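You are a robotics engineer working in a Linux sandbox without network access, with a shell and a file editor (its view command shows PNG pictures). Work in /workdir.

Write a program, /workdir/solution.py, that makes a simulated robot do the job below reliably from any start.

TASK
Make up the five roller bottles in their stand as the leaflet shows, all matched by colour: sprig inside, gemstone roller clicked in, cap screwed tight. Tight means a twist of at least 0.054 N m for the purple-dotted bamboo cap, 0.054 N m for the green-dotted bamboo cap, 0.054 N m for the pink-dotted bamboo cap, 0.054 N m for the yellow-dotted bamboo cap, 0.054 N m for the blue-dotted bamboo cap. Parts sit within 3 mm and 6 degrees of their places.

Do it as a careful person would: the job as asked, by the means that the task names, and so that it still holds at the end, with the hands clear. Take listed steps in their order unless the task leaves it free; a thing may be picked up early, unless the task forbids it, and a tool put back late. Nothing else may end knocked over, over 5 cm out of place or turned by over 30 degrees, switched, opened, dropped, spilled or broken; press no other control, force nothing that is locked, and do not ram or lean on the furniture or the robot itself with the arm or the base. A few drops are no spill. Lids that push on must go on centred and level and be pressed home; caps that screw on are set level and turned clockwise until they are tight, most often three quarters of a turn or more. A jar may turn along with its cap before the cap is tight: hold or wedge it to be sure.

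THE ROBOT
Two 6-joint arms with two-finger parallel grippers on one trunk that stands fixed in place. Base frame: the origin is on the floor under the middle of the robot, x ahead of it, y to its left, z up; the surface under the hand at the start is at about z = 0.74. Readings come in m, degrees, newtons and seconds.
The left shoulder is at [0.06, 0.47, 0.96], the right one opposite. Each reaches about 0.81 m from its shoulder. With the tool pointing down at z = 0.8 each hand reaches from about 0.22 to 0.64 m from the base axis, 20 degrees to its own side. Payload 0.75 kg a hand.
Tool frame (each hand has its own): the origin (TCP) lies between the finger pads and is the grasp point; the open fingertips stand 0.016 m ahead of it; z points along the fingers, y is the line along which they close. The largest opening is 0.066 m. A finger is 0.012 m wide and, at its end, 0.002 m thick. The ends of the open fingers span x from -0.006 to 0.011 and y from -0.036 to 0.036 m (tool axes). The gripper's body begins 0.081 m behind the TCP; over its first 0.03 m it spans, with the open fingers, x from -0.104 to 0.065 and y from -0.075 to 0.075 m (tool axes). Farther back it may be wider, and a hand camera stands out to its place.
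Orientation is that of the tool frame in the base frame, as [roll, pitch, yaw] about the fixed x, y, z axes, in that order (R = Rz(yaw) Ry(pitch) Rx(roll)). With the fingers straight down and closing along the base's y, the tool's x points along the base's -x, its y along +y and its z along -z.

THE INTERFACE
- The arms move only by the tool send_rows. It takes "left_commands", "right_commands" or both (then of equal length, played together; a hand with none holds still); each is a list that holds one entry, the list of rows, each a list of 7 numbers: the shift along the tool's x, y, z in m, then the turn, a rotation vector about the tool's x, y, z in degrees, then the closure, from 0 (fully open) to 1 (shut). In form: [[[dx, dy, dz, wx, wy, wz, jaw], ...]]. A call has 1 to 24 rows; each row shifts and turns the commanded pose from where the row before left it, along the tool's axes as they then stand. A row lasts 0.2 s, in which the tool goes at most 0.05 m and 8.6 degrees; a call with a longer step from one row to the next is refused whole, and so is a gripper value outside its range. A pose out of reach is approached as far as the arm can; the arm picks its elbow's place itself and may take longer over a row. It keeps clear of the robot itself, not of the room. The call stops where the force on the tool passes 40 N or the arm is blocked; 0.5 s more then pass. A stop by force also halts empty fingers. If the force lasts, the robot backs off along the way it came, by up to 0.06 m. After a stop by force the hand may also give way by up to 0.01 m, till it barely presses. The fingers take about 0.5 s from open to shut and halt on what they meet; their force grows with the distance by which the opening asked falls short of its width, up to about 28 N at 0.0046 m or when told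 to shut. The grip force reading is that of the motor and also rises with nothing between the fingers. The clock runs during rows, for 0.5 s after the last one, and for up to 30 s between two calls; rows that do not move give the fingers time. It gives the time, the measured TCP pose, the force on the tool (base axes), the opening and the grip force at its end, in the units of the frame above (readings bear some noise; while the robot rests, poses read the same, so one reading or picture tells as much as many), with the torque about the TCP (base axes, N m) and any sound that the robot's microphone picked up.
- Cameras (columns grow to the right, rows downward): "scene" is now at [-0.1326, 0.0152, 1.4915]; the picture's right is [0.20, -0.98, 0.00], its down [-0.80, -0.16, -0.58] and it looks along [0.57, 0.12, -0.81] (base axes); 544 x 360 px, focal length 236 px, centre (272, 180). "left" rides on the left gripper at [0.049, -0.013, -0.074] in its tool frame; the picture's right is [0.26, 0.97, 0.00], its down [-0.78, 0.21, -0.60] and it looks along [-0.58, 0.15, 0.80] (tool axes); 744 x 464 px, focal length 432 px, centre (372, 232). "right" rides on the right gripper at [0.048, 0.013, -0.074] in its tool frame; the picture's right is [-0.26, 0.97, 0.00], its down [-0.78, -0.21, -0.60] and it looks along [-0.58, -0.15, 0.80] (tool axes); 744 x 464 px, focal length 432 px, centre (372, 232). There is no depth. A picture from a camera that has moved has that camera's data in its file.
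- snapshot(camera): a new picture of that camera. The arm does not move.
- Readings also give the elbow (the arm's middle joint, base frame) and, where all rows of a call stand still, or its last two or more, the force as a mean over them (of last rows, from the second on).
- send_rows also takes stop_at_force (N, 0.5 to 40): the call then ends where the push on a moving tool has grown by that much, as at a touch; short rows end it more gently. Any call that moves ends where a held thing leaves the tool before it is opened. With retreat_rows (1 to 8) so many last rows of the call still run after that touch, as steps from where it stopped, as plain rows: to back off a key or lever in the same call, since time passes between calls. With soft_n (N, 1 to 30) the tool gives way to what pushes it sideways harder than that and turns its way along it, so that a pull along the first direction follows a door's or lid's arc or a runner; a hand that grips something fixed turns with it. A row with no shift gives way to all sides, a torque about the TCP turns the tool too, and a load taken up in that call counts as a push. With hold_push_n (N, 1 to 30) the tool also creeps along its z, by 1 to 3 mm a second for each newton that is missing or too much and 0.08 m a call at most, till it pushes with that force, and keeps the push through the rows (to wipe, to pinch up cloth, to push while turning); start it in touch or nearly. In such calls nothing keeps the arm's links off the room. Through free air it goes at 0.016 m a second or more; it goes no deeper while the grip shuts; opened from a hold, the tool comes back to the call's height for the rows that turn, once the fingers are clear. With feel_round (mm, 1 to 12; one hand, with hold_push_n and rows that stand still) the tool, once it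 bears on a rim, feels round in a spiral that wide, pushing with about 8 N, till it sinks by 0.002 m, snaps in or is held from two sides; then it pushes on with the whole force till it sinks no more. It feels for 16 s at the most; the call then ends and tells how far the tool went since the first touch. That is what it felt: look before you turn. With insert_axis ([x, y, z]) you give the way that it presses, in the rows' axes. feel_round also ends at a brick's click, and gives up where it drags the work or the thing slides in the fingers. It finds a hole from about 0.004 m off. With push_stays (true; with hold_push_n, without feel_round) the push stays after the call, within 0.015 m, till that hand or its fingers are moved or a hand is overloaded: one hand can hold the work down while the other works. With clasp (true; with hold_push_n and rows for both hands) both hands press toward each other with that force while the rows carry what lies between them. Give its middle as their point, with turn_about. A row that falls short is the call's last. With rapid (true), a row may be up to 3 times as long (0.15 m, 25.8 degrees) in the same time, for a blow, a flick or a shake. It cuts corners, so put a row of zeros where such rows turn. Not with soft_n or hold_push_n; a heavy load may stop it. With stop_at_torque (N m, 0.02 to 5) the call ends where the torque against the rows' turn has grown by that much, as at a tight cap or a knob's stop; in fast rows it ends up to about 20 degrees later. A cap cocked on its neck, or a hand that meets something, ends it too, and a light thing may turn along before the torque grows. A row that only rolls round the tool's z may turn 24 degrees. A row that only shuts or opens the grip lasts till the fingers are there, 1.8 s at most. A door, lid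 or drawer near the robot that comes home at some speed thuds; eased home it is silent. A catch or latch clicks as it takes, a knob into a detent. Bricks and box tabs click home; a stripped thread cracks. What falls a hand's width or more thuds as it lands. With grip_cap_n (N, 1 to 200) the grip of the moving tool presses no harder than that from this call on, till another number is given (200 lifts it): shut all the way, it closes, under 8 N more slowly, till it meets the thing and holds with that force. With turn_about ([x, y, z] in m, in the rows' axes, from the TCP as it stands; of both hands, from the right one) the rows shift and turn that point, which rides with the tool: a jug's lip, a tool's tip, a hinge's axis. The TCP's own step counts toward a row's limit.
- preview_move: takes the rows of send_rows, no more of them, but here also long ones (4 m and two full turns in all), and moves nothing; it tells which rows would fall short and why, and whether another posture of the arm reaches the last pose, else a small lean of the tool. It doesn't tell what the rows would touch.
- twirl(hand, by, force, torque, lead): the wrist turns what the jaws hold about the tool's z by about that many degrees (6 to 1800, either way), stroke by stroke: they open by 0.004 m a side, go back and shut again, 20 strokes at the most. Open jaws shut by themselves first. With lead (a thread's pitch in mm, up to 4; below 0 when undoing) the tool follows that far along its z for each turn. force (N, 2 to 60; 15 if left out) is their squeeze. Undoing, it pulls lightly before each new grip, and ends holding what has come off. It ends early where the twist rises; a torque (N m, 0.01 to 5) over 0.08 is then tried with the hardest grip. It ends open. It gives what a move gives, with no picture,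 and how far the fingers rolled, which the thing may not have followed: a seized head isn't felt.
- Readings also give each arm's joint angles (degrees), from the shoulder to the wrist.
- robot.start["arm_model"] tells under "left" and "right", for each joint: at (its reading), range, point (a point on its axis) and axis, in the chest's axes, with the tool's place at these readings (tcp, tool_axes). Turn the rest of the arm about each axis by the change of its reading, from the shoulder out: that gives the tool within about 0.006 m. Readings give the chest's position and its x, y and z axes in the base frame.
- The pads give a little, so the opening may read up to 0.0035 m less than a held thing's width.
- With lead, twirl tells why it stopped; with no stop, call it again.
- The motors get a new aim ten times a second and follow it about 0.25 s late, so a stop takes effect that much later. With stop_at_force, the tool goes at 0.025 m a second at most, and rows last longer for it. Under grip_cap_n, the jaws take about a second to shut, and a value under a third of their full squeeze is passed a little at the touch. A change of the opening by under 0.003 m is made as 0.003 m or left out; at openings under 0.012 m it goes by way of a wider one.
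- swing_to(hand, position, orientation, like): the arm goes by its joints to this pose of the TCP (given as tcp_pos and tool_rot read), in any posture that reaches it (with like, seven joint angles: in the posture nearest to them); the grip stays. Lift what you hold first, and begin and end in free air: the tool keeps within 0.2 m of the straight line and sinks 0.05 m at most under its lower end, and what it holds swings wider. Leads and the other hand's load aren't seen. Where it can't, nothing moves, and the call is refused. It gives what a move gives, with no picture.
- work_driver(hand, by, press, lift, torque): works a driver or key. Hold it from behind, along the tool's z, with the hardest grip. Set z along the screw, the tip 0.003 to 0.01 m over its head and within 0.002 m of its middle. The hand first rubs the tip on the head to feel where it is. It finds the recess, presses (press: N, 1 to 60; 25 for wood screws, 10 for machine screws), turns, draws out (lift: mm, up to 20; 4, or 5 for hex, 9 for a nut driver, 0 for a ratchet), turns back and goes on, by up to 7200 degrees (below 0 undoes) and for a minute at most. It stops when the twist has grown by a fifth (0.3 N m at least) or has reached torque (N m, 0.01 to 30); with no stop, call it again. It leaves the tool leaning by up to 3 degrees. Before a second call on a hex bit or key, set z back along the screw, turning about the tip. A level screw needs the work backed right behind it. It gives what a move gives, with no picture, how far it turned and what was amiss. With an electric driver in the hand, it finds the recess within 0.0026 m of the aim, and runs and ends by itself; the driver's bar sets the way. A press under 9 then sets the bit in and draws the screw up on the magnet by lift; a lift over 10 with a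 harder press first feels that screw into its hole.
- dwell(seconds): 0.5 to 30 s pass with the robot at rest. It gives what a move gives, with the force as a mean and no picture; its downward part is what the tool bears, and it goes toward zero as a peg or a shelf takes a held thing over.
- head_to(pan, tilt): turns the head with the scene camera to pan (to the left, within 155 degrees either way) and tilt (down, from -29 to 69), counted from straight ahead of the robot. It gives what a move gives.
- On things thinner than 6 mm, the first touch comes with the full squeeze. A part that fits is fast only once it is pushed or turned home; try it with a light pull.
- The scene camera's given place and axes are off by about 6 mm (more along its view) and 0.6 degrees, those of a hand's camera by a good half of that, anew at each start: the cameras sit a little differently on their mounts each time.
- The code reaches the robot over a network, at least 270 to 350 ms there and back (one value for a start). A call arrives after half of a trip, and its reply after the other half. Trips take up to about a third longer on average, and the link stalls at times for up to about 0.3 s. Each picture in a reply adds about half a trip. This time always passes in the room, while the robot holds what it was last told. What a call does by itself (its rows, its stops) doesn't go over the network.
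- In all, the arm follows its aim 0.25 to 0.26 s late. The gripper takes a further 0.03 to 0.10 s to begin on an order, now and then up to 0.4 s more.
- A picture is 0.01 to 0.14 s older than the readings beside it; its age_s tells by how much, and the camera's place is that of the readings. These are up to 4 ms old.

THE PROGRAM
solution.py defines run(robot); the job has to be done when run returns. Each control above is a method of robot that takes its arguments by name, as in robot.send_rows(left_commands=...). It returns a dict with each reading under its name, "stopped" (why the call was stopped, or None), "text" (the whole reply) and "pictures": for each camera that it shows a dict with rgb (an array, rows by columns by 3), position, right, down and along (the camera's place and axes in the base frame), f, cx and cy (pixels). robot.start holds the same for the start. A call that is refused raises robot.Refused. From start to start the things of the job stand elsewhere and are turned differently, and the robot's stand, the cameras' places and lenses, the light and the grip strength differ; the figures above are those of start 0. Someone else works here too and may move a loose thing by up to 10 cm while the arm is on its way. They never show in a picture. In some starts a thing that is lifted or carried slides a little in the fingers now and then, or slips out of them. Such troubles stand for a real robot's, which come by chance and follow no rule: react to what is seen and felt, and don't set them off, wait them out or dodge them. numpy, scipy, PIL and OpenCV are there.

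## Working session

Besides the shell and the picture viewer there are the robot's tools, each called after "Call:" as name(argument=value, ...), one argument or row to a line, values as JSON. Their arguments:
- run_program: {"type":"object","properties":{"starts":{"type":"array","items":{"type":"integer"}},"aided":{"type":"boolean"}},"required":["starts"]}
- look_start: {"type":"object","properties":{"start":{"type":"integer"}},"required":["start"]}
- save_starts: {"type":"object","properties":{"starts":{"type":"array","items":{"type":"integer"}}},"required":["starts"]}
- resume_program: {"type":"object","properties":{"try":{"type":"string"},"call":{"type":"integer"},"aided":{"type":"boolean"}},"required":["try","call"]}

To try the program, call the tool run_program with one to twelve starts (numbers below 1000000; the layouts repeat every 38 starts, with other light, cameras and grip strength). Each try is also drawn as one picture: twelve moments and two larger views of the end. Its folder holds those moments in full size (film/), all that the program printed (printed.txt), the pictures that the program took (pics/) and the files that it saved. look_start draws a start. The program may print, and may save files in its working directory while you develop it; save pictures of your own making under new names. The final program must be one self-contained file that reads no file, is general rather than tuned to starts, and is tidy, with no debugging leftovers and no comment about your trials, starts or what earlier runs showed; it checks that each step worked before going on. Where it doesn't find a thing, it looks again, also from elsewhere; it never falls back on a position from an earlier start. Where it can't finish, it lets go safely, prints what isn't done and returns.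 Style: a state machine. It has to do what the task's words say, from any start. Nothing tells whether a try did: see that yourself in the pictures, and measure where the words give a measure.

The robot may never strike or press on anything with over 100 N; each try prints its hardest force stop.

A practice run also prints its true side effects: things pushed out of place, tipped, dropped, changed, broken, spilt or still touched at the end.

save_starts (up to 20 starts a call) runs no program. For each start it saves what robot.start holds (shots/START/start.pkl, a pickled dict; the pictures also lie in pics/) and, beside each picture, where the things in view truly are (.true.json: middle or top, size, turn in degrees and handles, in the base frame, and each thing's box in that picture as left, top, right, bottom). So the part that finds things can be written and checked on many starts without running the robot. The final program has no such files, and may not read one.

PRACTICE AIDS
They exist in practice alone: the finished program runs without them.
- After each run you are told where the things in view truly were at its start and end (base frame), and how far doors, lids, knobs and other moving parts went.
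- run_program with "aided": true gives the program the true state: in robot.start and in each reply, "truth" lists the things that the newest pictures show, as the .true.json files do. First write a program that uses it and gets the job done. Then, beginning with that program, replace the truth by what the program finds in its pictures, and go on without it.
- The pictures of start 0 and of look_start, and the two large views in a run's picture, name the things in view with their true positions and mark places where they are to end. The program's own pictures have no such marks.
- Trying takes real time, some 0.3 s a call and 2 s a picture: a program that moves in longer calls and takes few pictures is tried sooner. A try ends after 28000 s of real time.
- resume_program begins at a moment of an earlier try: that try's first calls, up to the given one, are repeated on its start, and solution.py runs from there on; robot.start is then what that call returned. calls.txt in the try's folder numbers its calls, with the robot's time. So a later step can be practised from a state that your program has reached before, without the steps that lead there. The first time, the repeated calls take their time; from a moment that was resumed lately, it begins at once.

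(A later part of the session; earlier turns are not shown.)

```bash
cd /workdir; cat src/e_see.py
```

```text
# ---------------------------------------------------------------- the parts and how they look

COLOURS = {"purple": (0.22, 0.55), "green": (-0.5, -0.58), "pink": (0.55, 0.27), "yellow": (0.13, -1.15), "blue": (-0.42, 0.55)}
STAND_TOP, HOLE_FLOOR, HOLE_X, DOT_X = 0.028, 0.006, 0.005, -0.02
STAND_BOX = (np.array([-0.032, -0.122, 0.0]), np.array([0.032, 0.122, STAND_TOP]))
SLOT_Y = {colour: 0.092 - 0.046 * i for i, colour in enumerate(COLOURS)}
CIRCLE = np.stack([np.cos(np.arange(20) * np.pi / 10), np.sin(np.arange(20) * np.pi / 10)], 1) * 1.008


class Kind:
    """A body of revolution as convex pieces: (look, rings), a ring being (height above the foot, radius) in mm."""

    def __init__(self, name, length, radius, looks, pieces, mark, rest_tilt=0.0):
        self.name, self.length, self.radius, self.looks, self.rest_tilt = name, length / 1000, radius / 1000, looks, rest_tilt
        self.mark = (mark - length / 2) / 1000
        clouds = [np.vstack([np.c_[CIRCLE * r, np.full(len(CIRCLE), h - length / 2)] for h, r in rings]) / 1000 for _, rings in pieces]
        ends = np.cumsum([0] + [len(cloud) for cloud in clouds])
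        self.points = np.vstack(clouds)
        self.pieces = [(looks.index(look), cloud[:, 2].mean(), slice(a, b)) for (look, _), cloud, a, b in zip(pieces, clouds, ends, ends[1:])]


BOTTLE = Kind("bottle", 88, 11.5, ("oil", "colour"), [("oil", [(3, 9), (50, 9)]), ("colour", [(56, 11.6), (69, 11.6)])], 62.5)
SPRIG = Kind("sprig", 62, 3.2, ("stem", "colour"), [("stem", [(0, 0.8), (22, 0.8)]), ("colour", [(22, 2.2), (27, 3.1), (52, 3.0), (60, 1.7)])], 42)
ROLLER = Kind("roller", 22, 7.2, ("white", "colour"), [
    ("white", [(0, 4.5), (1, 5), (8, 5)]), ("white", [(8, 7.5), (10, 7.5)]), ("white", [(10, 6.8), (16.5, 6.8), (18.5, 5.2)]),
    ("colour", [(18.5, 4.7), (20, 3.9), (21.3, 2.5), (22, 0.5)])], 11, rest_tilt=4.0)
CAP = Kind("cap", 30, 11.5, ("bamboo", "colour", "hollow"), [
    ("hollow", [(-0.01, 8.2)]), ("bamboo", [(0, 11.5), (29, 11.5), (30, 10.5)]), ("colour", [(30.01, 8)])], 15)
DOT = Kind("dot", 0, 7.25, ("dot colour",), [("dot colour", [(0, 7.25)])], 0)


class Thing:
    """A part: its middle and its axis from the foot (the end that goes in first) to the top."""

    def __init__(self, kind, colour, centre, axis):
        self.kind, self.colour, self.centre, self.axis = kind, colour, np.asarray(centre, float), unit(axis)

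    def __str__(self):
        return f"{self.colour or 'a'} {self.kind.name}"

    def at(self, height):
        return self.centre + self.axis * (height - self.kind.length / 2)

    @property
    def foot(self):
        return self.at(0.0)

    @property
    def lies(self):
        return abs(self.axis[2]) < 0.7

    def carried(self, T):
        return Thing(self.kind, self.colour, apply(T, self.centre), T[:3, :3] @ self.axis)

    def points(self):
        x, y, z = self.axis if self.axis[2] >= 0 else -self.axis
        k = 1 / (1 + z)
        return self.kind.points @ np.array([[1 - k * x * x, -k * x * y, -x], [-k * x * y, 1 - k * y * y, -y], self.axis]) + self.centre


def ground(points):
    """The height of the table, the board or its strips under these points."""
    points = np.asarray(points)
    z = np.full(points.shape[:-1], TABLE)
    for low, high in (BOARD, SPRIG_STRIP, ROLLER_STRIP):
        z = np.where(((points[..., :2] > low[:2]) & (points[..., :2] < high[:2])).all(-1), high[2], z)
    return z


def level(heading):
    return np.array([np.cos(np.radians(heading)), np.sin(np.radians(heading)), 0.0])


def bearing(v):
    return np.degrees(np.arctan2(v[1], v[0]))


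def lying(kind, colour, place, heading, floor):
    axis = level(heading) - UP * np.tan(np.radians(kind.rest_tilt))
    return Thing(kind, colour, [place[0], place[1], floor + kind.radius], axis)


def standing(kind, colour, place, floor, way=1.0):
    return Thing(kind, colour, [place[0], place[1], floor + kind.length / 2], UP * way)


def tints(rgb):
    """Log ratios red/green and blue/green, which hardly change with the light, and the log brightness."""
    logs = np.log(np.asarray(rgb, np.float32) + 6)
    return logs[..., 0] - logs[..., 1], logs[..., 2] - logs[..., 1], logs[..., 1]


def likeness(look, red, blue, light):
    """How much pixels look like a material; about 1 more on it than beside it."""
    if look == "colour":
        return np.max([likeness(colour, red, blue, light) for colour in COLOURS], 0)
    if look.startswith("dot "):
        return 0.7 * likeness(look[4:], red, blue, light) + 0.9 * (light + blue * (COLOURS[look[4:]][1] > 0))
    if look in COLOURS:
        r, b = COLOURS[look]
        size = (r * r + b * b) ** 0.5
        along, across = (red * r + blue * b) / size ** 2, abs(red * b - blue * r) / size
        least = 0.45 if look == "yellow" else 0.3
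        return np.clip((along - least) / (0.8 - least), 0, 1) * np.clip(2.2 - across / 0.12, 0, 1) * np.clip((light - 2.9) / 0.4, 0, 1)
    if look == "bamboo":
        return 0.7 * np.clip((-blue - 0.15 - 0.8 * abs(red - 0.15)) / 0.25, 0, 1.2) + 0.7 * (light + red)
    if look == "white":
        return 1.2 * (light + np.minimum(0, np.minimum(red, blue))) - 2.0 * np.minimum(abs(red - blue), 0.3)
    if look == "hollow":
        return -0.6 * light - likeness("colour", red, blue, light)
    if look == "oil":
        return 1.6 * np.clip(-blue - 0.7 * red, 0.0, 0.5)
    return np.clip(-blue - red, 0, 0.6) - 0.5 * light


def hidden_by_fingers(picture):
    mask = np.zeros(picture.rgb.shape[:2], np.uint8)
    for side in (1, -1):
        for piece in FINGER[FINGER[:, 2] >= -0.0255], FINGER[FINGER[:, 2] <= -0.0245]:
            uv = picture.project(apply(picture.tool, (piece + [0, picture.width / 2, 0]) * [1, side, 1]))
            cv2.fillConvexPoly(mask, cv2.convexHull(np.clip(uv, -5000, 5000).astype(np.int32)), 1)
    return cv2.dilate(mask, np.ones((9, 9), np.uint8))


def blurred(image, sigma):
    return cv2.GaussianBlur(image, (0, 0), sigma).reshape(image.shape)


class Patch:
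    """The part of a picture round a thing, resampled to a fixed scale and filtered so that outlines stand out."""

    def __init__(self, picture, thing, reach, pixel, edge):
        self.picture, self.eye = picture, picture.T[:3, 3]
        zoom = max(0.03, (thing.centre - self.eye) @ picture.T[:3, 2]) / picture.f / pixel
        uv = picture.project(thing.points()) * zoom
        limit = np.array(picture.rgb.shape[1::-1]) * zoom
        corner = np.clip(uv.min(0) - reach / pixel, 0, limit - 8)
        size = tuple(int(v) for v in np.clip(uv.max(0) + reach / pixel, corner + 8, limit) - corner)
        warp = np.c_[np.eye(2) * zoom, -corner]
        self.zoom, self.corner, self.edge = zoom, corner, edge / pixel
        rgb = picture.rgb if zoom > 0.7 else blurred(picture.rgb, 0.4 / zoom)
        self.rgb = cv2.warpAffine(rgb, warp, size, borderMode=cv2.BORDER_REPLICATE)
        self.valid = (cv2.warpAffine(picture.hidden, warp, size, borderValue=1) == 0).astype(np.float32)[..., None]
        self.spread = [blurred(self.valid, self.edge * k) + 1e-4 for k in (0.25, 1.0)]
        seen = tints(self.rgb)
        looks = [look.replace("colour", thing.colour or "colour") for look in thing.kind.looks]
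        self.evidence = self.outlines(np.stack([likeness(look, *seen) for look in looks], -1).astype(np.float32))
        self.inks = [tuple(row) for row in np.eye(4)]

    def outlines(self, image):
        image = image * self.valid
        return self.valid * (blurred(image, self.edge * 0.25) / self.spread[0] - blurred(image, self.edge) / self.spread[1])

    def draw(self, thing, points):
        canvas = np.zeros_like(self.evidence)
        uv = (np.clip(self.picture.project(points) * self.zoom - self.corner, -2000, 2000) * 16).astype(np.int32)
        eye_height = (self.eye - thing.centre) @ thing.axis
        for look, _, span in sorted(thing.kind.pieces, key=lambda piece: -abs(piece[1] - eye_height)):
            cv2.fillConvexPoly(canvas, cv2.convexHull(uv[span]), self.inks[look], cv2.LINE_8, 4)
        if thing.kind is BOTTLE:
            rings = [cv2.convexHull(ring) for ring in np.split(uv[-2 * len(CIRCLE):], 2)]
            if abs(eye_height - BOTTLE.mark) > 0.0065:
                cv2.fillConvexPoly(canvas, rings[int(eye_height > BOTTLE.mark)], (0, 0.15, 0, 0), cv2.LINE_8, 4)
            area, through = cv2.intersectConvexConvex(*(ring.astype(np.float32) for ring in rings))
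            if area > 0:
                cv2.fillConvexPoly(canvas, through.astype(np.int32), (0, 0, 0, 0), cv2.LINE_8, 4)
        return canvas

    def score(self, thing, points):
        return float(np.vdot(self.draw(thing, points), self.evidence))

    def agreement(self, thing):
        """Sums over the thing's outline: model times picture, model squared, picture squared."""
        model = self.outlines(self.draw(thing, thing.points()))
        near = blurred(abs(model), self.edge * 0.7) > 0.03
        return np.array([np.vdot(model, self.evidence), np.vdot(model, model), np.vdot(self.evidence * near, self.evidence)])


class Sight:
    """A thing as several pictures show it."""

    def __init__(self, pictures, thing, fine=True, reach=0.016):
        scale = (0.006, 0.0004, 0.0014) if fine else (reach, 0.001, 0.0035)
        self.patches = [Patch(picture, thing, *scale) for picture in pictures]
        self.step = scale[2] * 0.7

    def score(self, thing):
        points = thing.points()
        return sum(patch.score(thing, points) for patch in self.patches)

    def match(self, thing):
        """0 to 1: how well the outlines agree, less where they are faint."""
        both, model, seen = sum(patch.agreement(thing) for patch in self.patches) + 1e-6
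        return float(both / np.sqrt(model * seen) * np.clip(both / model / 0.35, 0, 1))

    def fit(self, thing, shifts, turns=(), about=None):
        """The pose that fits best, shifted along and turned about the given axes."""
        about = thing.centre if about is None else about
        shifts, turns = np.reshape(shifts, (-1, 3)), np.reshape(turns, (-1, 3)) / (0.4 * max(thing.kind.length, 0.01))

        def posed(x):
            w = x[len(shifts):] @ turns
            centre, axis = thing.centre - about, thing.axis
            if len(turns):
                R = cv2.Rodrigues(w)[0]
                centre, axis = R @ centre, R @ axis
            return Thing(thing.kind, thing.colour, about + centre + x[:len(shifts)] @ shifts, axis)

        n = len(shifts) + len(turns)
        x = np.zeros(n)
        for step in (self.step, -0.5 * self.step):
            options = {"initial_simplex": x + np.vstack([np.zeros(n), np.eye(n)]) * step, "xatol": 0.08 * self.step, "fatol": np.inf, "maxfev": 30 * n}
            x = minimize(lambda v: -self.score(posed(v)), x, method="Nelder-Mead", options=options).x
        return posed(x)

    def settle(self, thing):
        """The best pose of a thing that rests level at its present height."""
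        return self.fit(thing, np.eye(3)[:2], [UP] if thing.lies else [])


def views_of(thing, pictures, most=5):
    """The nearest pictures that show the thing clear of the fingers."""
    points = np.vstack([thing.at(thing.kind.length / 2 + thing.kind.mark) + np.vstack([np.eye(3), -np.eye(3)]) * 0.006])
    good = []
    for picture in pictures:
        uv = picture.project(points)
        if picture.within(uv, 4).all() and not picture.hidden[uv[:, 1].astype(int), uv[:, 0].astype(int)].any():
            good.append(picture)
    def cost(picture):
        ray = picture.T[:3, 3] - points.mean(0)
        end_on = thing.kind in (BOTTLE, SPRIG) and abs(unit(ray) @ thing.axis) > 0.93
        return np.linalg.norm(ray) + 0.2 * end_on

    return sorted(good, key=cost)[:most]


def from_above(pictures, window, height, front=0.0, pixel=0.0025):
    """The pictures laid on a surface and seen from above, each grid point moved by `front` toward the camera."""
    x, y = np.meshgrid(*(np.arange(a, b, pixel) for a, b in zip(*window)), indexing="ij")
    grid = np.stack([x, y, 0 * x], -1)
    grid[..., 2] = height(grid)
    layers = []
    for picture in pictures:
        toward = (picture.T[:3, 3] - grid) * [1, 1, 0]
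        uv = picture.project(grid + toward * (front / (np.linalg.norm(toward, axis=-1, keepdims=True) + 1e-6)))
        valid = picture.within(uv, 2) & (sample(picture.hidden, uv) == 0)
        if valid.any():
            layers.append((tints(sample(blurred(picture.rgb, 1.0), uv)), valid.astype(np.float32)))
    return grid, layers


def spots(view, look, radius, most):
    """Places where a blob of that look and size stands out all round in all the pictures, the clearest first."""
    grid, layers = view
    size = radius / (grid[1, 0, 0] - grid[0, 0, 0])
    ring = [np.round(level(heading)[:2] * size * 1.9).astype(int) for heading in range(0, 360, 45)]
    total, count = np.zeros(grid.shape[:2], np.float32), 0.5
    for seen, valid in layers:
        weight = blurred(valid, size * 0.45)
        image = blurred(likeness(look, *seen).astype(np.float32) * valid, size * 0.45) / (weight + 1e-3)
        rise = np.sort([(image - np.roll(image, step, (0, 1))) * np.roll(weight, step, (0, 1)) for step in ring], 0)[:4].mean(0)
        weight = valid * blurred(valid, size) ** 4
        total, count = total + weight * np.sqrt(np.clip(rise, 0, 0.5)), count + weight
    total = blurred(total / count, size * 0.3)
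    peaks = (total == cv2.dilate(total, np.ones((5, 5), np.uint8))) & (total > 0.1)
    return grid[peaks][np.argsort(-total[peaks])[:most]]


def best_pose(kind, colour, spot, upright, pictures):
    """The resting pose that fits best round a spot, and how well it matches."""
    guesses = rest_guesses(kind, colour, spot, upright)
    pictures = views_of(guesses[0], pictures, 4)
    if not pictures:
        return guesses[0], 0.0
    sight = Sight(pictures, guesses[0], fine=False, reach=0.02 + kind.length * (kind.mark > 0 and not upright))
    thing = sight.settle(max(guesses, key=sight.score))
    if not upright:
        guesses = sorted(rest_guesses(kind, colour, thing.at(kind.length / 2 + kind.mark), upright), key=sight.score)[-3:]
        thing = max([thing] + [sight.settle(guess) for guess in guesses], key=sight.score)
    if sight.match(thing) < 0.25:
        return thing, 0.0
    return refined(thing, pictures)


def refined(thing, pictures):
    sight, options = Sight(pictures, thing), [thing]
    if thing.kind in (ROLLER, CAP):
        options.append(Thing(thing.kind, thing.colour, thing.centre, thing.axis * ([-1, -1, 1] if thing.lies else -1)))
    thing = max((sight.settle(option) for option in options), key=sight.score)
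    if thing.lies or thing.kind is CAP:
        thing = true_rest(thing, pictures)
    return thing, Sight(pictures, thing, fine=False).match(thing)


def rest_guesses(kind, colour, spot, upright):
    """The ways in which a thing whose mark shows at that spot may rest."""
    floor = float(ground(spot))
    near = [spot + np.array([i, j, 0]) * 0.35 * kind.radius for i in range(-3, 4) for j in range(-3, 4) if i * i + j * j < 11]
    near.sort(key=lambda place: np.linalg.norm(place - spot))
    if upright:
        return [standing(kind, colour, place, 0.0 if kind is SPRIG else ground(place)) for place in near]
    guesses = [lying(kind, colour, spot - level(heading) * kind.mark, heading, floor) for heading in range(0, 360, 20)]
    for guess in guesses:
        guess.centre[2] += ground(guess.centre) - floor
    return guesses + [standing(kind, colour, place, floor, way) for place in near[:9] for way in (1, -1) if kind is CAP]


def true_rest(thing, pictures):
    """A thing on an edge or against another rests higher or aslant: frees its pose where that fits clearly better."""
    pictures = views_of(thing, pictures)
    rays = np.array([unit(picture.T[:3, 3] - thing.centre) for picture in pictures])
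    if len(rays) < 2 or (rays @ rays.T).min() > 0.96:
        return thing
    across = unit(np.cross(thing.axis, UP if thing.lies else level(0)))
    turns = [across, np.cross(across, thing.axis)]
    free = Sight(pictures, thing, fine=False).fit(thing, np.eye(3), turns)
    sight = Sight(pictures, free)
    free = sight.fit(free, np.eye(3), turns)
    differs = abs(free.centre[2] - thing.centre[2]) > 0.0015 or abs(np.arcsin(free.axis[2]) - np.arcsin(thing.axis[2])) > 0.12
    return free if differs and sight.score(free) > 1.1 * sight.score(thing) else thing


def search(kind, colour, pictures, window, most):
    """Things of a kind that the pictures show in a window (low and high corner), each with its match, the best first."""
    found = []
    for upright in (True, False) if kind in (BOTTLE, SPRIG) else (False,):
        height = kind.length / 2 + kind.mark if upright else kind.radius
        view = from_above(pictures, window, lambda grid: height + (0.0 if upright and kind is SPRIG else ground(grid)), kind.radius * upright)
        for spot in spots(view, colour if kind in (BOTTLE, SPRIG) else kind.looks[0], max(kind.radius, 0.005), most):
            if any(np.linalg.norm(thing.centre - spot) < kind.radius for thing, match in found if match > 0.6):
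                continue
            found.append(best_pose(kind, colour, spot, upright, pictures))
    kept = []
    for thing, match in sorted(found, key=lambda pair: -pair[1]):
        sunk = kind is not SPRIG and thing.centre[2] < ground(thing.centre) + 0.3 * kind.radius
        if not sunk and all(np.linalg.norm(thing.centre - other.centre) > 1.6 * kind.radius for other, _ in kept):
            kept.append((thing, match))
    return kept


def still_there(thing, pictures):
    """A resting thing's pose, looked for right where it is expected, and how well it matches."""
    pictures = views_of(thing, pictures)
    if not pictures:
        return thing, 0.0
    thing = Sight(pictures, thing, fine=False).settle(thing)
    thing = Sight(pictures, thing).settle(thing)
    return thing, Sight(pictures, thing, fine=False).match(thing)


def in_hand(held, picture):
    """The pose (tool axes) in which the picture shows a held part, and how well it matches."""
    thing, y = held.carried(picture.tool), picture.tool[:3, 1]
    across = unit(np.cross(y, thing.at(thing.kind.length / 2 + thing.kind.mark) - picture.T[:3, 3]))
    shifts = [y, across] + [np.cross(across, y)] * (thing.kind is BOTTLE)
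    for fine in (False, True):
        thing = Sight([picture], thing, fine).fit(thing, shifts, [y], thing.at(thing.kind.length * 0.7))
    return thing.carried(inverse(picture.tool)), Sight([picture], thing, fine=False).match(thing)


def colour_of(thing, pictures):
    """The colour of a roller's ball or a cap's dot; None where too little of it shows."""
    votes = np.zeros(len(COLOURS))
    for patch in Sight(views_of(thing, pictures), thing).patches:
        inside = cv2.erode(patch.draw(thing, thing.points())[..., 1], np.ones((3, 3))) * patch.valid[..., 0] > 0.5
        seen = tints(patch.rgb[inside])
        votes += [likeness(colour, *seen).sum() for colour in COLOURS]
    second, first = np.sort(votes)[-2:]
    return list(COLOURS)[votes.argmax()] if first > 40 and first > 4 * second else None


def stand_dot(stand, colour):
    return Thing(DOT, colour, apply(stand, [DOT_X, SLOT_Y[colour], STAND_TOP]), UP)


def fit_stand(stand, pictures, fine=True):
    """The stand's pose from those of its dots that show near their expected places, and how many did."""
    expected, seen = [], []
    for colour in COLOURS:
        dot = stand_dot(stand, colour)
        views = views_of(dot, pictures, 4)
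        if views:
            found = dot if fine else Sight(views, dot, fine=False).settle(dot)
            sight = Sight(views, found)
            found = sight.settle(found)
            if sight.match(found) > 0.42:
                expected.append(dot.centre)
                seen.append(found.centre)
    if not seen:
        return stand, 0
    a, b = np.array(expected) - np.mean(expected, 0), np.array(seen) - np.mean(seen, 0)
    R = rot_z(np.degrees(np.cross(a, b)[:, 2].sum() / ((a * a).sum() + 2e-4)))
    return pose(R, np.mean(seen, 0) - R @ np.mean(expected, 0)) @ stand, len(seen)


def find_stand(pictures, window):
    """The stand's pose from its row of dots; None if it doesn't show."""
    view = from_above(pictures, window, lambda grid: STAND_TOP)
    dots = [(colour, spot) for colour in COLOURS for spot in spots(view, "dot " + colour, 0.006, 6)]
    best = (2, None)
    for (one, a), (other, b) in itertools.combinations(dots, 2):
        span = SLOT_Y[one] - SLOT_Y[other]
        if span and abs(np.linalg.norm(a - b) - span) < 0.006:
            R = rot_z(bearing(a - b) - 90)
            stand = pose(R, a - R @ [DOT_X, SLOT_Y[one], STAND_TOP])
            count = sum(np.linalg.norm(stand_dot(stand, colour).centre - spot) < 0.005 for colour, spot in dots)
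            best = max(best, (count, stand), key=lambda pair: pair[0])
    if best[1] is None:
        return None
    stand, count = fit_stand(best[1], pictures, fine=False)
    return stand if count >= 2 else None


def find_leaflet(pictures):
    """The leaflet's lower front edge: a pose at its middle (x into the leaflet) and half its width; None if there is none."""
    grid, layers = from_above(pictures, ((0.145, -0.38), (0.3, 0.38)), lambda grid: TABLE)
    pale = sum(valid * (abs(red - blue) < 0.22) for (red, blue, _), valid in layers) / (sum(valid for _, valid in layers) + 1e-3)
    mask = cv2.morphologyEx((pale > 0.6).astype(np.uint8), cv2.MORPH_OPEN, np.ones((5, 15), np.uint8))
    columns = np.nonzero(mask.any(0))[0]
    if len(columns) < 60:
        return None
    edge = grid[mask.argmax(0)[columns], columns]
    pairs = [np.polyfit(edge[[i, i + 40], 1], edge[[i, i + 40], 0], 1) for i in range(0, len(edge) - 40, 3)]
    on_line = max((abs(np.polyval(line, edge[:, 1]) - edge[:, 0]) < 0.004 for line in pairs), key=np.sum)
    line, ends = np.polyfit(edge[on_line, 1], edge[on_line, 0], 1), edge[on_line][[0, -1], 1]
    half = max(np.ptp(ends) / 2, 0.42 - np.ptp(ends) / 2)
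    return pose(rot_z(-np.degrees(np.arctan(line[0]))), [np.polyval(line, ends.mean()) - 0.003, ends.mean(), TABLE]), half
```

```bash
cd /workdir; cat src/f_plan.py src/g_move.py
```

```text
# ---------------------------------------------------------------- what stands where, and the room that it leaves

OTHER_KIT = [(np.array([0.04, y, TABLE]), np.array([0.6, 1.0, z])) for y, z in ((0.422, 0.001), (0.44, 0.037), (0.57, 0.32))]
ROBOT_DECK = (np.array([-1.0, -1.0, 0.0]), np.array([0.203, 1.0, 0.84]))
FOOT_LEVEL = {BOTTLE.name: HOLE_FLOOR, SPRIG.name: 0.01, ROLLER.name: 0.086, CAP.name: 0.087}
NECK_TOP = HOLE_FLOOR + BOTTLE.length
BRUSH = 0.0012  # the board and its strips are fixed, so the fingers may come that much nearer to them


def box_gap(points, box):
    out = np.maximum(box[0] - points, points - box[1])
    out[:, 2] = points[:, 2] - box[1][2]
    return np.linalg.norm(np.maximum(out, 0), axis=1) + np.minimum(out.max(1), 0)


class World:
    """Loose parts lie in the board's frame; those made up in the stand are kept in the stand's frame."""

    def __init__(self):
        self.loose, self.made, self.stand, self.leaflet = [], {}, None, None

    def in_stand(self, kind, colour):
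        return self.made[kind.name, colour].carried(self.stand)

    def seat(self, kind, colour):
        """The pose in which a part is let go at its place."""
        place = apply(self.stand, [HOLE_X, SLOT_Y[colour], 0])
        return standing(kind, colour, place, NECK_TOP - 0.034 if kind is SPRIG else FOOT_LEVEL[kind.name])

    def room(self, without=(), extra=()):
        things = [thing for thing in self.loose if not any(thing is other for other in without)] + list(extra)
        things += [thing.carried(self.stand) for key, thing in self.made.items() if key[0] != SPRIG.name and key not in without]
        return Room(self, things)


class Room:
    """Distances to all that may not be touched; nothing counts as free under an overhang."""

    def __init__(self, world, things):
        self.world, rods = world, [(0, 0, -1, 0, 0, 1, 0.01, 0.01)]
        for thing in things:
            kind = thing.kind
            spans = {BOTTLE: ((0, 0.076, 0.0116), (0.076, 0.088, 0.0075)), ROLLER: ((0, 0.008, 0.005), (0.008, 0.021, 0.0072))}
            for low, high, radius in spans.get(kind, ((0, kind.length, kind.radius),)):
                rods.append((*thing.at((low + high) / 2), *thing.axis, (high - low) / 2, radius))
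        self.rods = np.array(rods)
        self.to_stand = inverse(world.stand) if world.stand is not None else None

    def gaps(self, points):
        low, high = points.min(0) - 0.07, points.max(0) + 0.07
        rods = self.rods[((self.rods[:, :3] > low) & (self.rods[:, :3] < high))[:, :3].all(1)]
        gaps = [np.full(len(points), 0.05)]
        if len(rods):
            d = points[:, None] - rods[:, :3]
            d[..., 2] = np.maximum(d[..., 2], 0)
            along = (d * rods[:, 3:6]).sum(-1)
            a, r = abs(along) - rods[:, 6], np.sqrt(np.maximum((d * d).sum(-1) - along ** 2, 0)) - rods[:, 7]
            gaps.append((np.hypot(np.maximum(a, 0), np.maximum(r, 0)) + np.minimum(np.maximum(a, r), 0)).min(1))
        boxes = [(SPRIG_STRIP, BRUSH), (ROLLER_STRIP, BRUSH)] + [(box, 0.0) for box in OTHER_KIT]
        gaps += [box_gap(points, box) + spare for box, spare in boxes if (box[0] < high).all() and (box[1] > low).all()]
        if self.to_stand is not None:
            gaps.append(box_gap(apply(self.to_stand, points), STAND_BOX))
        if self.world.leaflet is not None:
            p = apply(inverse(self.world.leaflet[0]), points)
            gaps.append(np.max([0.34 * p[:, 2] - 0.94 * p[:, 0], abs(p[:, 1]) - self.world.leaflet[1], p[:, 2] - 0.27], 0))
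        return np.min(gaps, 0)

    def for_hand(self, arm, T, width):
        """The hand's least distance to things, and to the board or table."""
        points = apply(T, hand_points(width))
        outside = (abs(points[:, :2]) - BOARD[1][:2]).max(1)
        floor = (points[:, 2] - np.where(outside < -BRUSH, 0.0, TABLE) - SKIN).min()
        edge = np.where((outside >= -BRUSH) & (points[:, 2] < 0), outside + BRUSH, 1.0).min()
        deck = box_gap(apply(arm.cal.to_base, points), ROBOT_DECK).min()
        return min((self.gaps(points) - SKIN).min(), edge, deck), floor


# ---------------------------------------------------------------- grasps and plans

class Grasp:
    """A way to hold a part: the tool's pose in the part's frame (origin in its middle, z along its axis).

    `lean` is the angle between the fingers and the way to the part's foot; with `ends` the pads close on its ends.
    A `shallow` grasp uses the very tips, which lets the hand slant sideways over a lying part."""

    BITE = {"bottle": 0.0078, "sprig": 0.0025, "roller": 0.0054, "cap": 0.0078}

    def __init__(self, kind, lean, roll, height, cost=0.0, ends=False, shallow=False):
        self.kind, self.lean, self.roll, self.cost, self.ends, self.shallow = kind, lean, roll, cost, ends, shallow
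        sin, cos = np.sin(np.radians(lean)), abs(np.cos(np.radians(lean)))
        beyond = np.clip((self.BITE[kind.name] - 0.005 * cos) / max(sin, 0.4), 0.003, 0.011)
        self.point = np.array([0.004, 0, 0.016 - (0.003 if shallow or (ends and kind is ROLLER) else beyond)])
        R = tool_axes(0, lean, roll + 90 * ends)
        self.T = pose(R, UP * (height - kind.length / 2) - R @ self.point)
        self.width = kind.length if ends else {SPRIG: 0.006, ROLLER: 0.0136 if height > 0.005 else 0.0105}.get(kind, 2 * kind.radius)

    def on(self, thing, spin):
        """The tool's pose. The fingers head toward `spin` on a standing part and slant sideways by it on a lying one."""
        across = turn(thing.axis, spin) @ -UP if thing.lies else level(spin)
        y = unit(np.cross(thing.axis, across))
        return pose(np.array([np.cross(y, thing.axis), y, thing.axis]).T, thing.centre) @ self.T


def fitting_grasps(kind):
    """The grasps from which a part can be put in its place."""
    if kind is BOTTLE:
        return [Grasp(kind, lean, roll, height, abs(lean - 25) / 25 + roll / 180 + 0.6 * (height > 0.065))
                for lean in (15, 25, 35, 45, 55) for roll in (0, 180) for height in (0.06, 0.069) if roll == 0 or lean > 30]
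    if kind is SPRIG:
        return [Grasp(kind, lean, roll, 0.05, abs(lean - 25) / 25 + roll / 120) for lean in (15, 25, 35, 45, 55, 65) for roll in (0, 180)]
    height = 0.0155 if kind is ROLLER else 0.021
    return [Grasp(kind, lean, 180, height, (lean - 38) / 15) for lean in (38, 43, 48)]


def carrying_grasps(kind):
    """Further grasps, good for taking a part somewhere else."""
    height = {BOTTLE: 0.046, SPRIG: 0.04, ROLLER: 0.0135, CAP: 0.015}[kind]
    grasps = [Grasp(kind, lean, roll, height, abs(lean - 90) / 60) for lean in (45, 60, 75, 90, 105, 120, 135, 143) for roll in (0, 180)]
    if kind in (ROLLER, CAP):
        grasps += [Grasp(kind, 90, roll, kind.length / 2, 1.5 if kind is CAP else 3.0, ends=True) for roll in (0, 180)]
    return grasps


def awkward_grasps(kind):
    """Grasps for a part that lies against something."""
    heights = {BOTTLE: (0.03, 0.046, 0.064), SPRIG: (0.03, 0.04, 0.05), ROLLER: (0.002, 0.0135, 0.009, 0.017), CAP: (0.008, 0.015, 0.022)}[kind]
    return [Grasp(kind, lean, roll, height, 3 + abs(lean - 90) / 60 + 100 * abs(height - heights[1]), shallow=True)
            for lean in (45, 60, 75, 90, 105, 120, 135) for roll in (0, 180) for height in heights]


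GRASPS = {kind.name: (fitting_grasps(kind), carrying_grasps(kind), awkward_grasps(kind)) for kind in (BOTTLE, SPRIG, ROLLER, CAP)}
Hold = collections.namedtuple("Hold", "cost arm grasp spin T q opening")
Plan = collections.namedtuple("Plan", "cost pick put goal final")


def posture(arm, T):
    """The better joint angles for a pose, with a cost for nearness to a stretched arm or a straight wrist."""
    best = (np.inf, None)
    for q in arm.cal.joints(T):
        if (q > LOW + 7).all() and (q < HIGH - 7).all() and 27 < q[2] < 160:
            cost = (max(0, 60 - q[2]) / 15) ** 2 + (max(0, 24 - abs(q[4])) / 10) ** 2 + (q[3] / 130) ** 2 + (max(0, abs(q[5]) - 150) / 20) ** 2
            if cost < best[0]:
                best = (cost, q)
    return best


def backed(T):
    """Where the hand waits before it closes in on a grasp."""
    return moved(T, 0.012 * UP - 0.04 * T[:3, 2])


def spins(arm, thing, grasp):
    if thing.lies:
        return (0, -10, 10, -20, 20, -30, 30, -42, 42) if grasp.ends or grasp.shallow else (0,)
    return bearing(thing.centre - arm.cal.shoulder) + np.arange(-120, 121, 12)


def reachable(arm, thing, grasp):
    """The ways in which the arm reaches a grasp, whatever may be in the way."""
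    if not thing.lies and thing.axis[2] * np.cos(np.radians(grasp.lean)) < 0.35:
        return []
    holds = []
    for spin in spins(arm, thing, grasp):
        T = grasp.on(thing, spin)
        cost, q = posture(arm, T)
        if q is not None:
            holds.append(Hold(cost + (abs(spin) / 25 if thing.lies else 0), arm, grasp, spin, T, q, None))
    return holds


def cleared(hold, room, gaps=(0.005, 0.0028, 0.0016), picking=True):
    """The hold with the opening that leaves most room and with the cost of what is lacking; None if it doesn't fit."""
    best = None
    for gap in gaps:
        opening = hold.grasp.width + 2 * gap
        space, floor = room.for_hand(hold.arm, hold.T, opening)
        if floor < (-0.001 if hold.grasp.kind is SPRIG or hold.grasp.shallow else 0.0006) or space < -0.003:
            continue
        if picking and space > 0.0005:
            space = min(space, *(room.for_hand(hold.arm, blend(hold.T, backed(hold.T), t), opening)[0] for t in (0.4, 1.0)))
        cost = hold.cost + (max(0, 0.0042 - space) / 0.0015) ** 2 + max(0, 0.0006 - floor) / 0.001 + (gap < 0.0025) * picking * 2
        if space > 0.0005 and (best is None or cost < best.cost):
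            best = hold._replace(cost=cost, opening=opening)
        if space > 0.0035:
            break
    return best


def cheapest(holds, check, most=1):
    """The best few holds that pass a check which can only add to their cost."""
    passed = []
    for hold in sorted(holds, key=lambda hold: hold.cost):
        if len(passed) >= most and hold.cost >= passed[most - 1].cost:
            break
        hold = check(hold)
        if hold:
            passed = sorted(passed + [hold], key=lambda hold: hold.cost)
    return passed[:most]


class Planner:
    """Finds how to get a loose part to its place: straight there, or by putting it down where it can be taken better."""

    def __init__(self, world, arms, thing, shunned=()):
        self.world, self.arms, self.thing, self.shunned = world, arms, thing, shunned
        self.fitting, self.carrying, self.awkward = GRASPS[thing.kind.name]
        self.room_now, self.room_without = world.room(), world.room(without=[thing])
        self.fits = {}

    def fitting_hold(self, arm, grasp):
        """The best hold at the part's place in the stand."""
        if (arm, grasp) not in self.fits:
            seat = self.world.seat(self.thing.kind, self.thing.colour or "pink")
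            room = self.world.room(without=[self.thing, (BOTTLE.name, self.thing.colour), (ROLLER.name, self.thing.colour)])
            holds = [hold._replace(cost=1.5 * hold.cost + grasp.cost) for hold in reachable(arm, seat, grasp)
                     if posture(arm, moved(hold.T, 0.045 * UP))[1] is not None]
            self.fits[arm, grasp] = (cheapest(holds, lambda hold: cleared(hold, room, (0.003,), False)) or [None])[0]
        return self.fits[arm, grasp]

    def picks(self, arm, grasp):
        holds = reachable(arm, self.thing, grasp)
        holds = [hold._replace(cost=hold.cost + 3 * sum(abs(hold.q - q).max() < 12 for side, q in self.shunned if side == arm.side)) for hold in holds]
        return cheapest(holds, lambda hold: cleared(hold, self.room_now))

    def direct(self):
        plans = []
        for arm, grasp in itertools.product(self.arms, self.fitting if self.thing.colour else []):
            for pick in self.picks(arm, grasp):
                put = self.fitting_hold(arm, grasp)
                if put:
                    plans.append(Plan(pick.cost + put.cost, pick, put, self.world.seat(self.thing.kind, self.thing.colour), True))
        return min(plans, key=lambda plan: plan.cost, default=None)

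    def all_picks(self):
        holds = []
        for grasps in self.carrying + self.fitting, self.awkward:
            if all(hold.cost > 3 for hold in holds):
                holds += [pick._replace(cost=pick.cost + grasp.cost + 0.8 * (grasp in self.fitting and self.thing.lies))
                          for arm in self.arms for grasp in grasps for pick in self.picks(arm, grasp)]
        return sorted(holds, key=lambda hold: hold.cost)

    def resting(self, place, heading):
        if self.thing.kind is BOTTLE and heading is None:
            return standing(BOTTLE, self.thing.colour, place, 0.0)
        return lying(self.thing.kind, self.thing.colour, place, heading, 0.0)

    def free_places(self):
        places = np.array([(x, y, 0.005) for x in np.arange(-0.11, 0.12, 0.03) for y in np.arange(-0.28, 0.29, 0.035)])
        return places[self.room_without.gaps(places) > self.thing.kind.radius + 0.01]

    def is_free(self, goal):
        points = goal.points()[::4]
        return self.room_without.gaps(points).min() > 0.008 and (abs(points[:, :2]) < BOARD[1][:2] - 0.012).all()

    def best_put(self, picks, goal, limit):
        """The cheapest of the picks that can also set the part down in the goal pose, as (cost, pick, put)."""
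        best = (limit, None, None)
        for pick in picks:
            if pick.cost >= best[0]:
                break
            if np.linalg.norm(goal.centre - pick.arm.cal.shoulder) < 0.8:
                holds = [hold for hold in reachable(pick.arm, goal, pick.grasp) if hold.cost + pick.cost < best[0]]
                for put in cheapest(holds, lambda hold: cleared(hold, self.room_without, (0.004,), False)):
                    best = min(best, (pick.cost + put.cost, pick, put), key=lambda option: option[0])
        return best

    def staged(self, picks):
        """A plan that sets the part down so that the next grasp can take it to its place."""
        upright = self.thing.kind is BOTTLE and not self.thing.lies
        goals = []
        for arm in self.arms:
            fits = sorted(filter(None, (self.fitting_hold(arm, grasp) for grasp in self.fitting)), key=lambda hold: hold.cost)
            fits = fits[:2] if upright else [fit for fit in fits if 35 <= fit.grasp.lean <= 55][:3]
            for fit, place in itertools.product(fits, self.free_places()):
                toward = bearing(arm.cal.shoulder - place)
                for heading in [None] if upright else toward + np.arange(-75, 76, 25):
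                    goal = self.resting(place, heading)
                    T = fit.grasp.on(goal, toward + 180 if upright else 0)
                    cost, q = posture(arm, T)
                    cost += fit.cost + 2 * np.linalg.norm(place - self.thing.centre) + 2 * np.linalg.norm(place - fit.T[:3, 3])
                    if q is not None:
                        goals.append((Hold(cost, arm, fit.grasp, 0, T, q, None), goal))
        best, limit = None, 25.0
        for take, goal in sorted(goals, key=lambda pair: pair[0].cost):
            if take.cost + picks[0].cost >= limit - 0.2:
                break
            take = self.is_free(goal) and cleared(take, self.room_without, (0.007,))
            if take:
                cost, pick, put = self.best_put(picks, goal, limit - take.cost)
                if pick:
                    limit = cost + take.cost
                    best = Plan(limit + 3, pick, put, goal, False)
        return best

    def nearer(self, picks, toward):
        """A plan that merely sets the part down in the open, near a point."""
        best, limit = None, 25.0
        for place in sorted(self.free_places(), key=lambda place: np.linalg.norm(place - toward)):
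            detour = 25 * np.linalg.norm(place - toward) + 60 * max(0, 0.04 - self.room_without.gaps(place[None])[0])
            for heading in [None] if self.thing.kind is BOTTLE and not self.thing.lies else range(0, 360, 30):
                goal = self.resting(place, heading)
                if detour + picks[0].cost < limit and np.linalg.norm(goal.centre - self.thing.centre) > 0.03 and self.is_free(goal):
                    cost, pick, put = self.best_put(picks, goal, limit - detour)
                    if pick:
                        limit = cost + detour
                        best = Plan(limit + 8, pick, put, goal, False)
        return best

    def plan(self):
        direct = self.direct()
        if direct and direct.cost < 4.5:
            return direct
        picks = self.all_picks()[:14]
        if not picks:
            return None
        plans = [plan for plan in (direct, self.staged(picks)) if plan]
        if not plans or min(plan.cost for plan in plans) > 14:
            between = sum(arm.cal.shoulder for arm in self.arms) / 2
            plans.append(self.nearer(picks, np.array([-0.04, between[1], 0.0])))
        return min(filter(None, plans), key=lambda plan: plan.cost, default=None)


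# ---------------------------------------------------------------- getting about and looking

PARKED = np.array([8.0, -25.0, 110.0, 0.0, 75.0, 0.0])
# Views of the left half of the work area: the spot (x, y), heading off the arm's own, tilt, distance and roll.
SURVEY = [(0.0, 0.1, 0, 25, 0.33, 0), (0.0, 0.25, 10, 20, 0.33, -20), (0.1, 0.3, 30, 30, 0.33, 0), (0.1, 0.12, -20, 30, 0.31, 30),
          (-0.08, 0.0, 0, 15, 0.3, 60), (-0.1, 0.15, 0, 10, 0.28, -90), (-0.08, 0.33, 20, 10, 0.3, 90), (0.0, 0.2, 0, -5, 0.24, 150),
          (0.05, 0.36, 20, 20, 0.3, -60), (0.15, 0.2, 0, 25, 0.3, -10), (-0.03, 0.1, -50, 40, 0.26, 0), (-0.03, 0.2, 50, 35, 0.26, -40)]


def facing(arm, target, heading, tilt, distance, roll):
    """The tool pose whose camera looks at the target from that far, `tilt` degrees off straight down."""
    R = tool_axes(heading, tilt, roll + 90)
    return pose(R, target - R[:, 2] * distance) @ inverse(arm.cal.mount)


def survey_postures(arm, shift):
    sign = -MIRROR[arm.side]
    for x, y, heading, tilt, distance, roll in SURVEY:
        target = np.array([x, y * sign, 0.0]) + shift
        for ease in range(8):
            T = facing(arm, target, bearing(target - arm.cal.shoulder) + sign * heading * (1 - ease / 8), tilt + 4 * ease, distance, sign * roll)
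            T[2, 3] = max(T[2, 3], 0.15)
            options = [q for q in arm.cal.joints(T) if (q > LOW + 8).all() and (q < HIGH - 8).all() and q[2] > 30 and q[4] > 10]
            if options:
                yield options[0]
                break


def viewpoint(arm, room, sights, target, wish):
    """Joint angles for a close look at a target; wish(direction to the camera) gives a cost. None if there are none."""
    options = []
    for heading, tilt, distance, roll in itertools.product(range(0, 360, 24), (8, 22, 36, 50, 62), (0.19, 0.24, 0.3), (0, 90, 180, -90)):
        T = facing(arm, target, heading, tilt, distance, roll)
        cost, q = posture(arm, T)
        if q is not None:
            back = -(T @ arm.cal.mount)[:3, 2]
            options.append(Hold(0.3 * cost + 15 * distance + wish(back) + abs(q - arm.q).max() / 120, arm, None, back, T, q, distance))

    def check(hold):
        if min(room.for_hand(arm, hold.T, OPENING)) > 0.02:
            blocked = sights.gaps(target + hold.spin * np.linspace(0.025, hold.opening, 24)[:, None]).min() < 0.008
            return hold._replace(cost=hold.cost + 4 * blocked)

    return next((hold.q for hold in cheapest(options, check)), None)


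def column(arm, q, height):
    """Joint angles that lift the tool to a height, drawn toward the shoulder as far as the reach demands."""
    T, path, drawn = arm.cal.tool(q), [q], 0.0
    inward, rise = unit((arm.cal.shoulder - T[:3, 3]) * [1, 1, 0]), height - T[2, 3]
    for lift in np.linspace(0, rise, int(np.ceil(max(rise, 0) / 0.025)) + 1)[1:]:
        while not (options := [p for p in arm.cal.joints(moved(T, lift * UP + drawn * inward)) if p[2] > min(q[2] - 3, 36)]):
            drawn += 0.004
        path.append(min(options, key=lambda p: abs(p - path[-1]).max()))
    return path


def joint_line(arm, a, b):
    n = int(np.ceil(max(abs(b - a).max() / 6, np.linalg.norm(arm.cal.tool(a)[:3, 3] - arm.cal.tool(b)[:3, 3]) / 0.03, 1)))
    return list(np.linspace(a, b, n + 1))


def free_way(arm, room, goal, held):
    """A way up, across and down to the goal's joint angles that keeps the hand and its load clear."""
    def space(q):
        if (q < LOW + 1).any() or (q > HIGH - 1).any():
            return -1.0
        T = arm.cal.tool(q)
        gaps = list(room.for_hand(arm, T, arm.width))
        if held is not None:
            points = held.carried(T).points()[::3]
            gaps += [room.gaps(points).min(), (points[:, 2] - ground(points)).min()]
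        return min(gaps)

    best = (-np.inf, None)
    for height in (-1.0, 0.05, 0.08, 0.11, 0.14, 0.17, 0.2, 0.24, 0.28, 0.33):
        up, down = column(arm, arm.q, height), column(arm, goal, height)
        across = joint_line(arm, up[-1], down[-1])
        spare = [space(q) - (0.03 if across[0][4] * across[-1][4] < 0 else 0.016) for q in across]
        for leg in up, down:
            spare += [space(q) - min(0.003, space(leg[0]) - 0.001) for q in leg[1:]]
        best = max(best, (min(spare), (up, across, down[::-1])), key=lambda option: option[0])
        if best[0] > 0:
            break
    if best[0] < -0.006:
        raise Trouble("there is no free way")
    return best[1]


def travel(arm, room, goal, held=None):
    """Goes to the goal's joint angles; where the wrist has to pass through straight, it does so by the joints."""
    up, across, down = free_way(arm, room, goal, held)
    if len(up) > 1:
        arm.trace(up)
    if across[0][4] * across[-1][4] < 0:
        bend = np.array(across)[:, 4] * np.sign(across[0][4])
        before, after = across[max((bend > 12).sum() - 1, 0)], across[min((bend > -12).sum(), len(across) - 1)]
        arm.trace(joint_line(arm, arm.q, before))
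        arm.swing(after)
    arm.trace(joint_line(arm, arm.q, across[-1]))
    if abs(arm.q - across[-1]).max() > 5 and not arm.swing(across[-1]):
        raise Trouble("the arm didn't get where it was sent")
    if len(down) > 1:
        arm.trace([arm.q] + down[1:])


def carrying(held, goal, like):
    """The tool pose, as near as may be to the given one, that puts a held part in the goal pose."""
    now = like[:3, :3] @ held.axis
    R = turn(np.cross(now, goal.axis), np.degrees(np.arccos(np.clip(now @ goal.axis, -1, 1)))) @ like[:3, :3]
    return pose(R, goal.centre - R @ held.centre)


def between_pads(held, grasp):
    """A part (tool axes) as the closing pads centre and align it."""
    flat = np.array([1.0, 0.0, 1.0])
    return Thing(held.kind, held.colour, held.centre * flat, held.axis * (1 - flat if grasp.ends else flat))


def close_in(arm, T, point):
    """Brings the open fingers from the waiting pose round a part."""
    near = blend(T, backed(T), 0.4)
    arm.line(near, 0.012)
    arm.place(point, apply(near, point), 0.001, 0.002, 4)
    arm.glide(apply(T, point) + 0.002 * UP - apply(arm.T, point))
    arm.place(point, apply(T, point), 0.0007, 0.0006)
    if np.linalg.norm(apply(arm.T, point) - apply(T, point)) > 0.003:
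        raise Trouble("the fingers didn't get round the part")


def descend(arm, point, goal, mouth, limit, aslant=False):
    """Lowers a point of the tool to a goal or till it bears with the limit force, steering it while it is above the mouth."""
    waits = 0
    for _ in range(40):
        now = apply(arm.T, point)
        miss, above = (goal - now) * [1, 1, 0], now[2] - mouth
        dev(arm.rig, "descend", now - goal, above)
        if now[2] < goal[2] + 0.0008 or arm.force[2] > limit:
            break
        if arm.force[2] > TOUCH and not aslant:
            arm.bear(point, 3.0)
            continue
        if above > 0.0045:
            step = min(above - 0.003, 0.007)
        elif above > 0.0012 and np.linalg.norm(miss) > 0.0006 and waits < 5:
            step, waits = 0.0003, waits + 1
        else:
            step = 0.0015 if above > -0.002 else 0.003
        arm.glide(0.9 * miss * (above > 0.0005) - step * UP, slack=0.0005)
    return now[2]


def stroke_for(arm, room, cap):
    """The grasp and the joint angles, from first to last, of the longest clockwise stroke that the arm can give a cap."""
    best = (0.0, None, [])
    for lean, roll in (0, 0), (14, 180), (14, 0), (26, 180), (26, 0), (38, 180), (38, 0), (48, 180):
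        grasp, run = Grasp(CAP, lean, roll, 0.019), []
        for spin in bearing(cap.centre - arm.cal.shoulder) + np.arange(360 if lean == 0 else 144, -361 if lean == 0 else -145, -8):
            T = grasp.on(cap, spin)
            q = posture(arm, T)[1]
            fits = q is not None and q[2] > 48 and q[4] > 20 and abs(q[5]) < 160 and room.for_hand(arm, T, grasp.width + 0.008)[0] > 0.003
            run = (run if run and abs(q - run[-1]).max() < 25 else []) + [q] if fits else []
            worth = min(len(run), 24) * (1 - lean / 150)
            if worth > best[0]:
                best = (worth, grasp, run[-24:])
    return best
```

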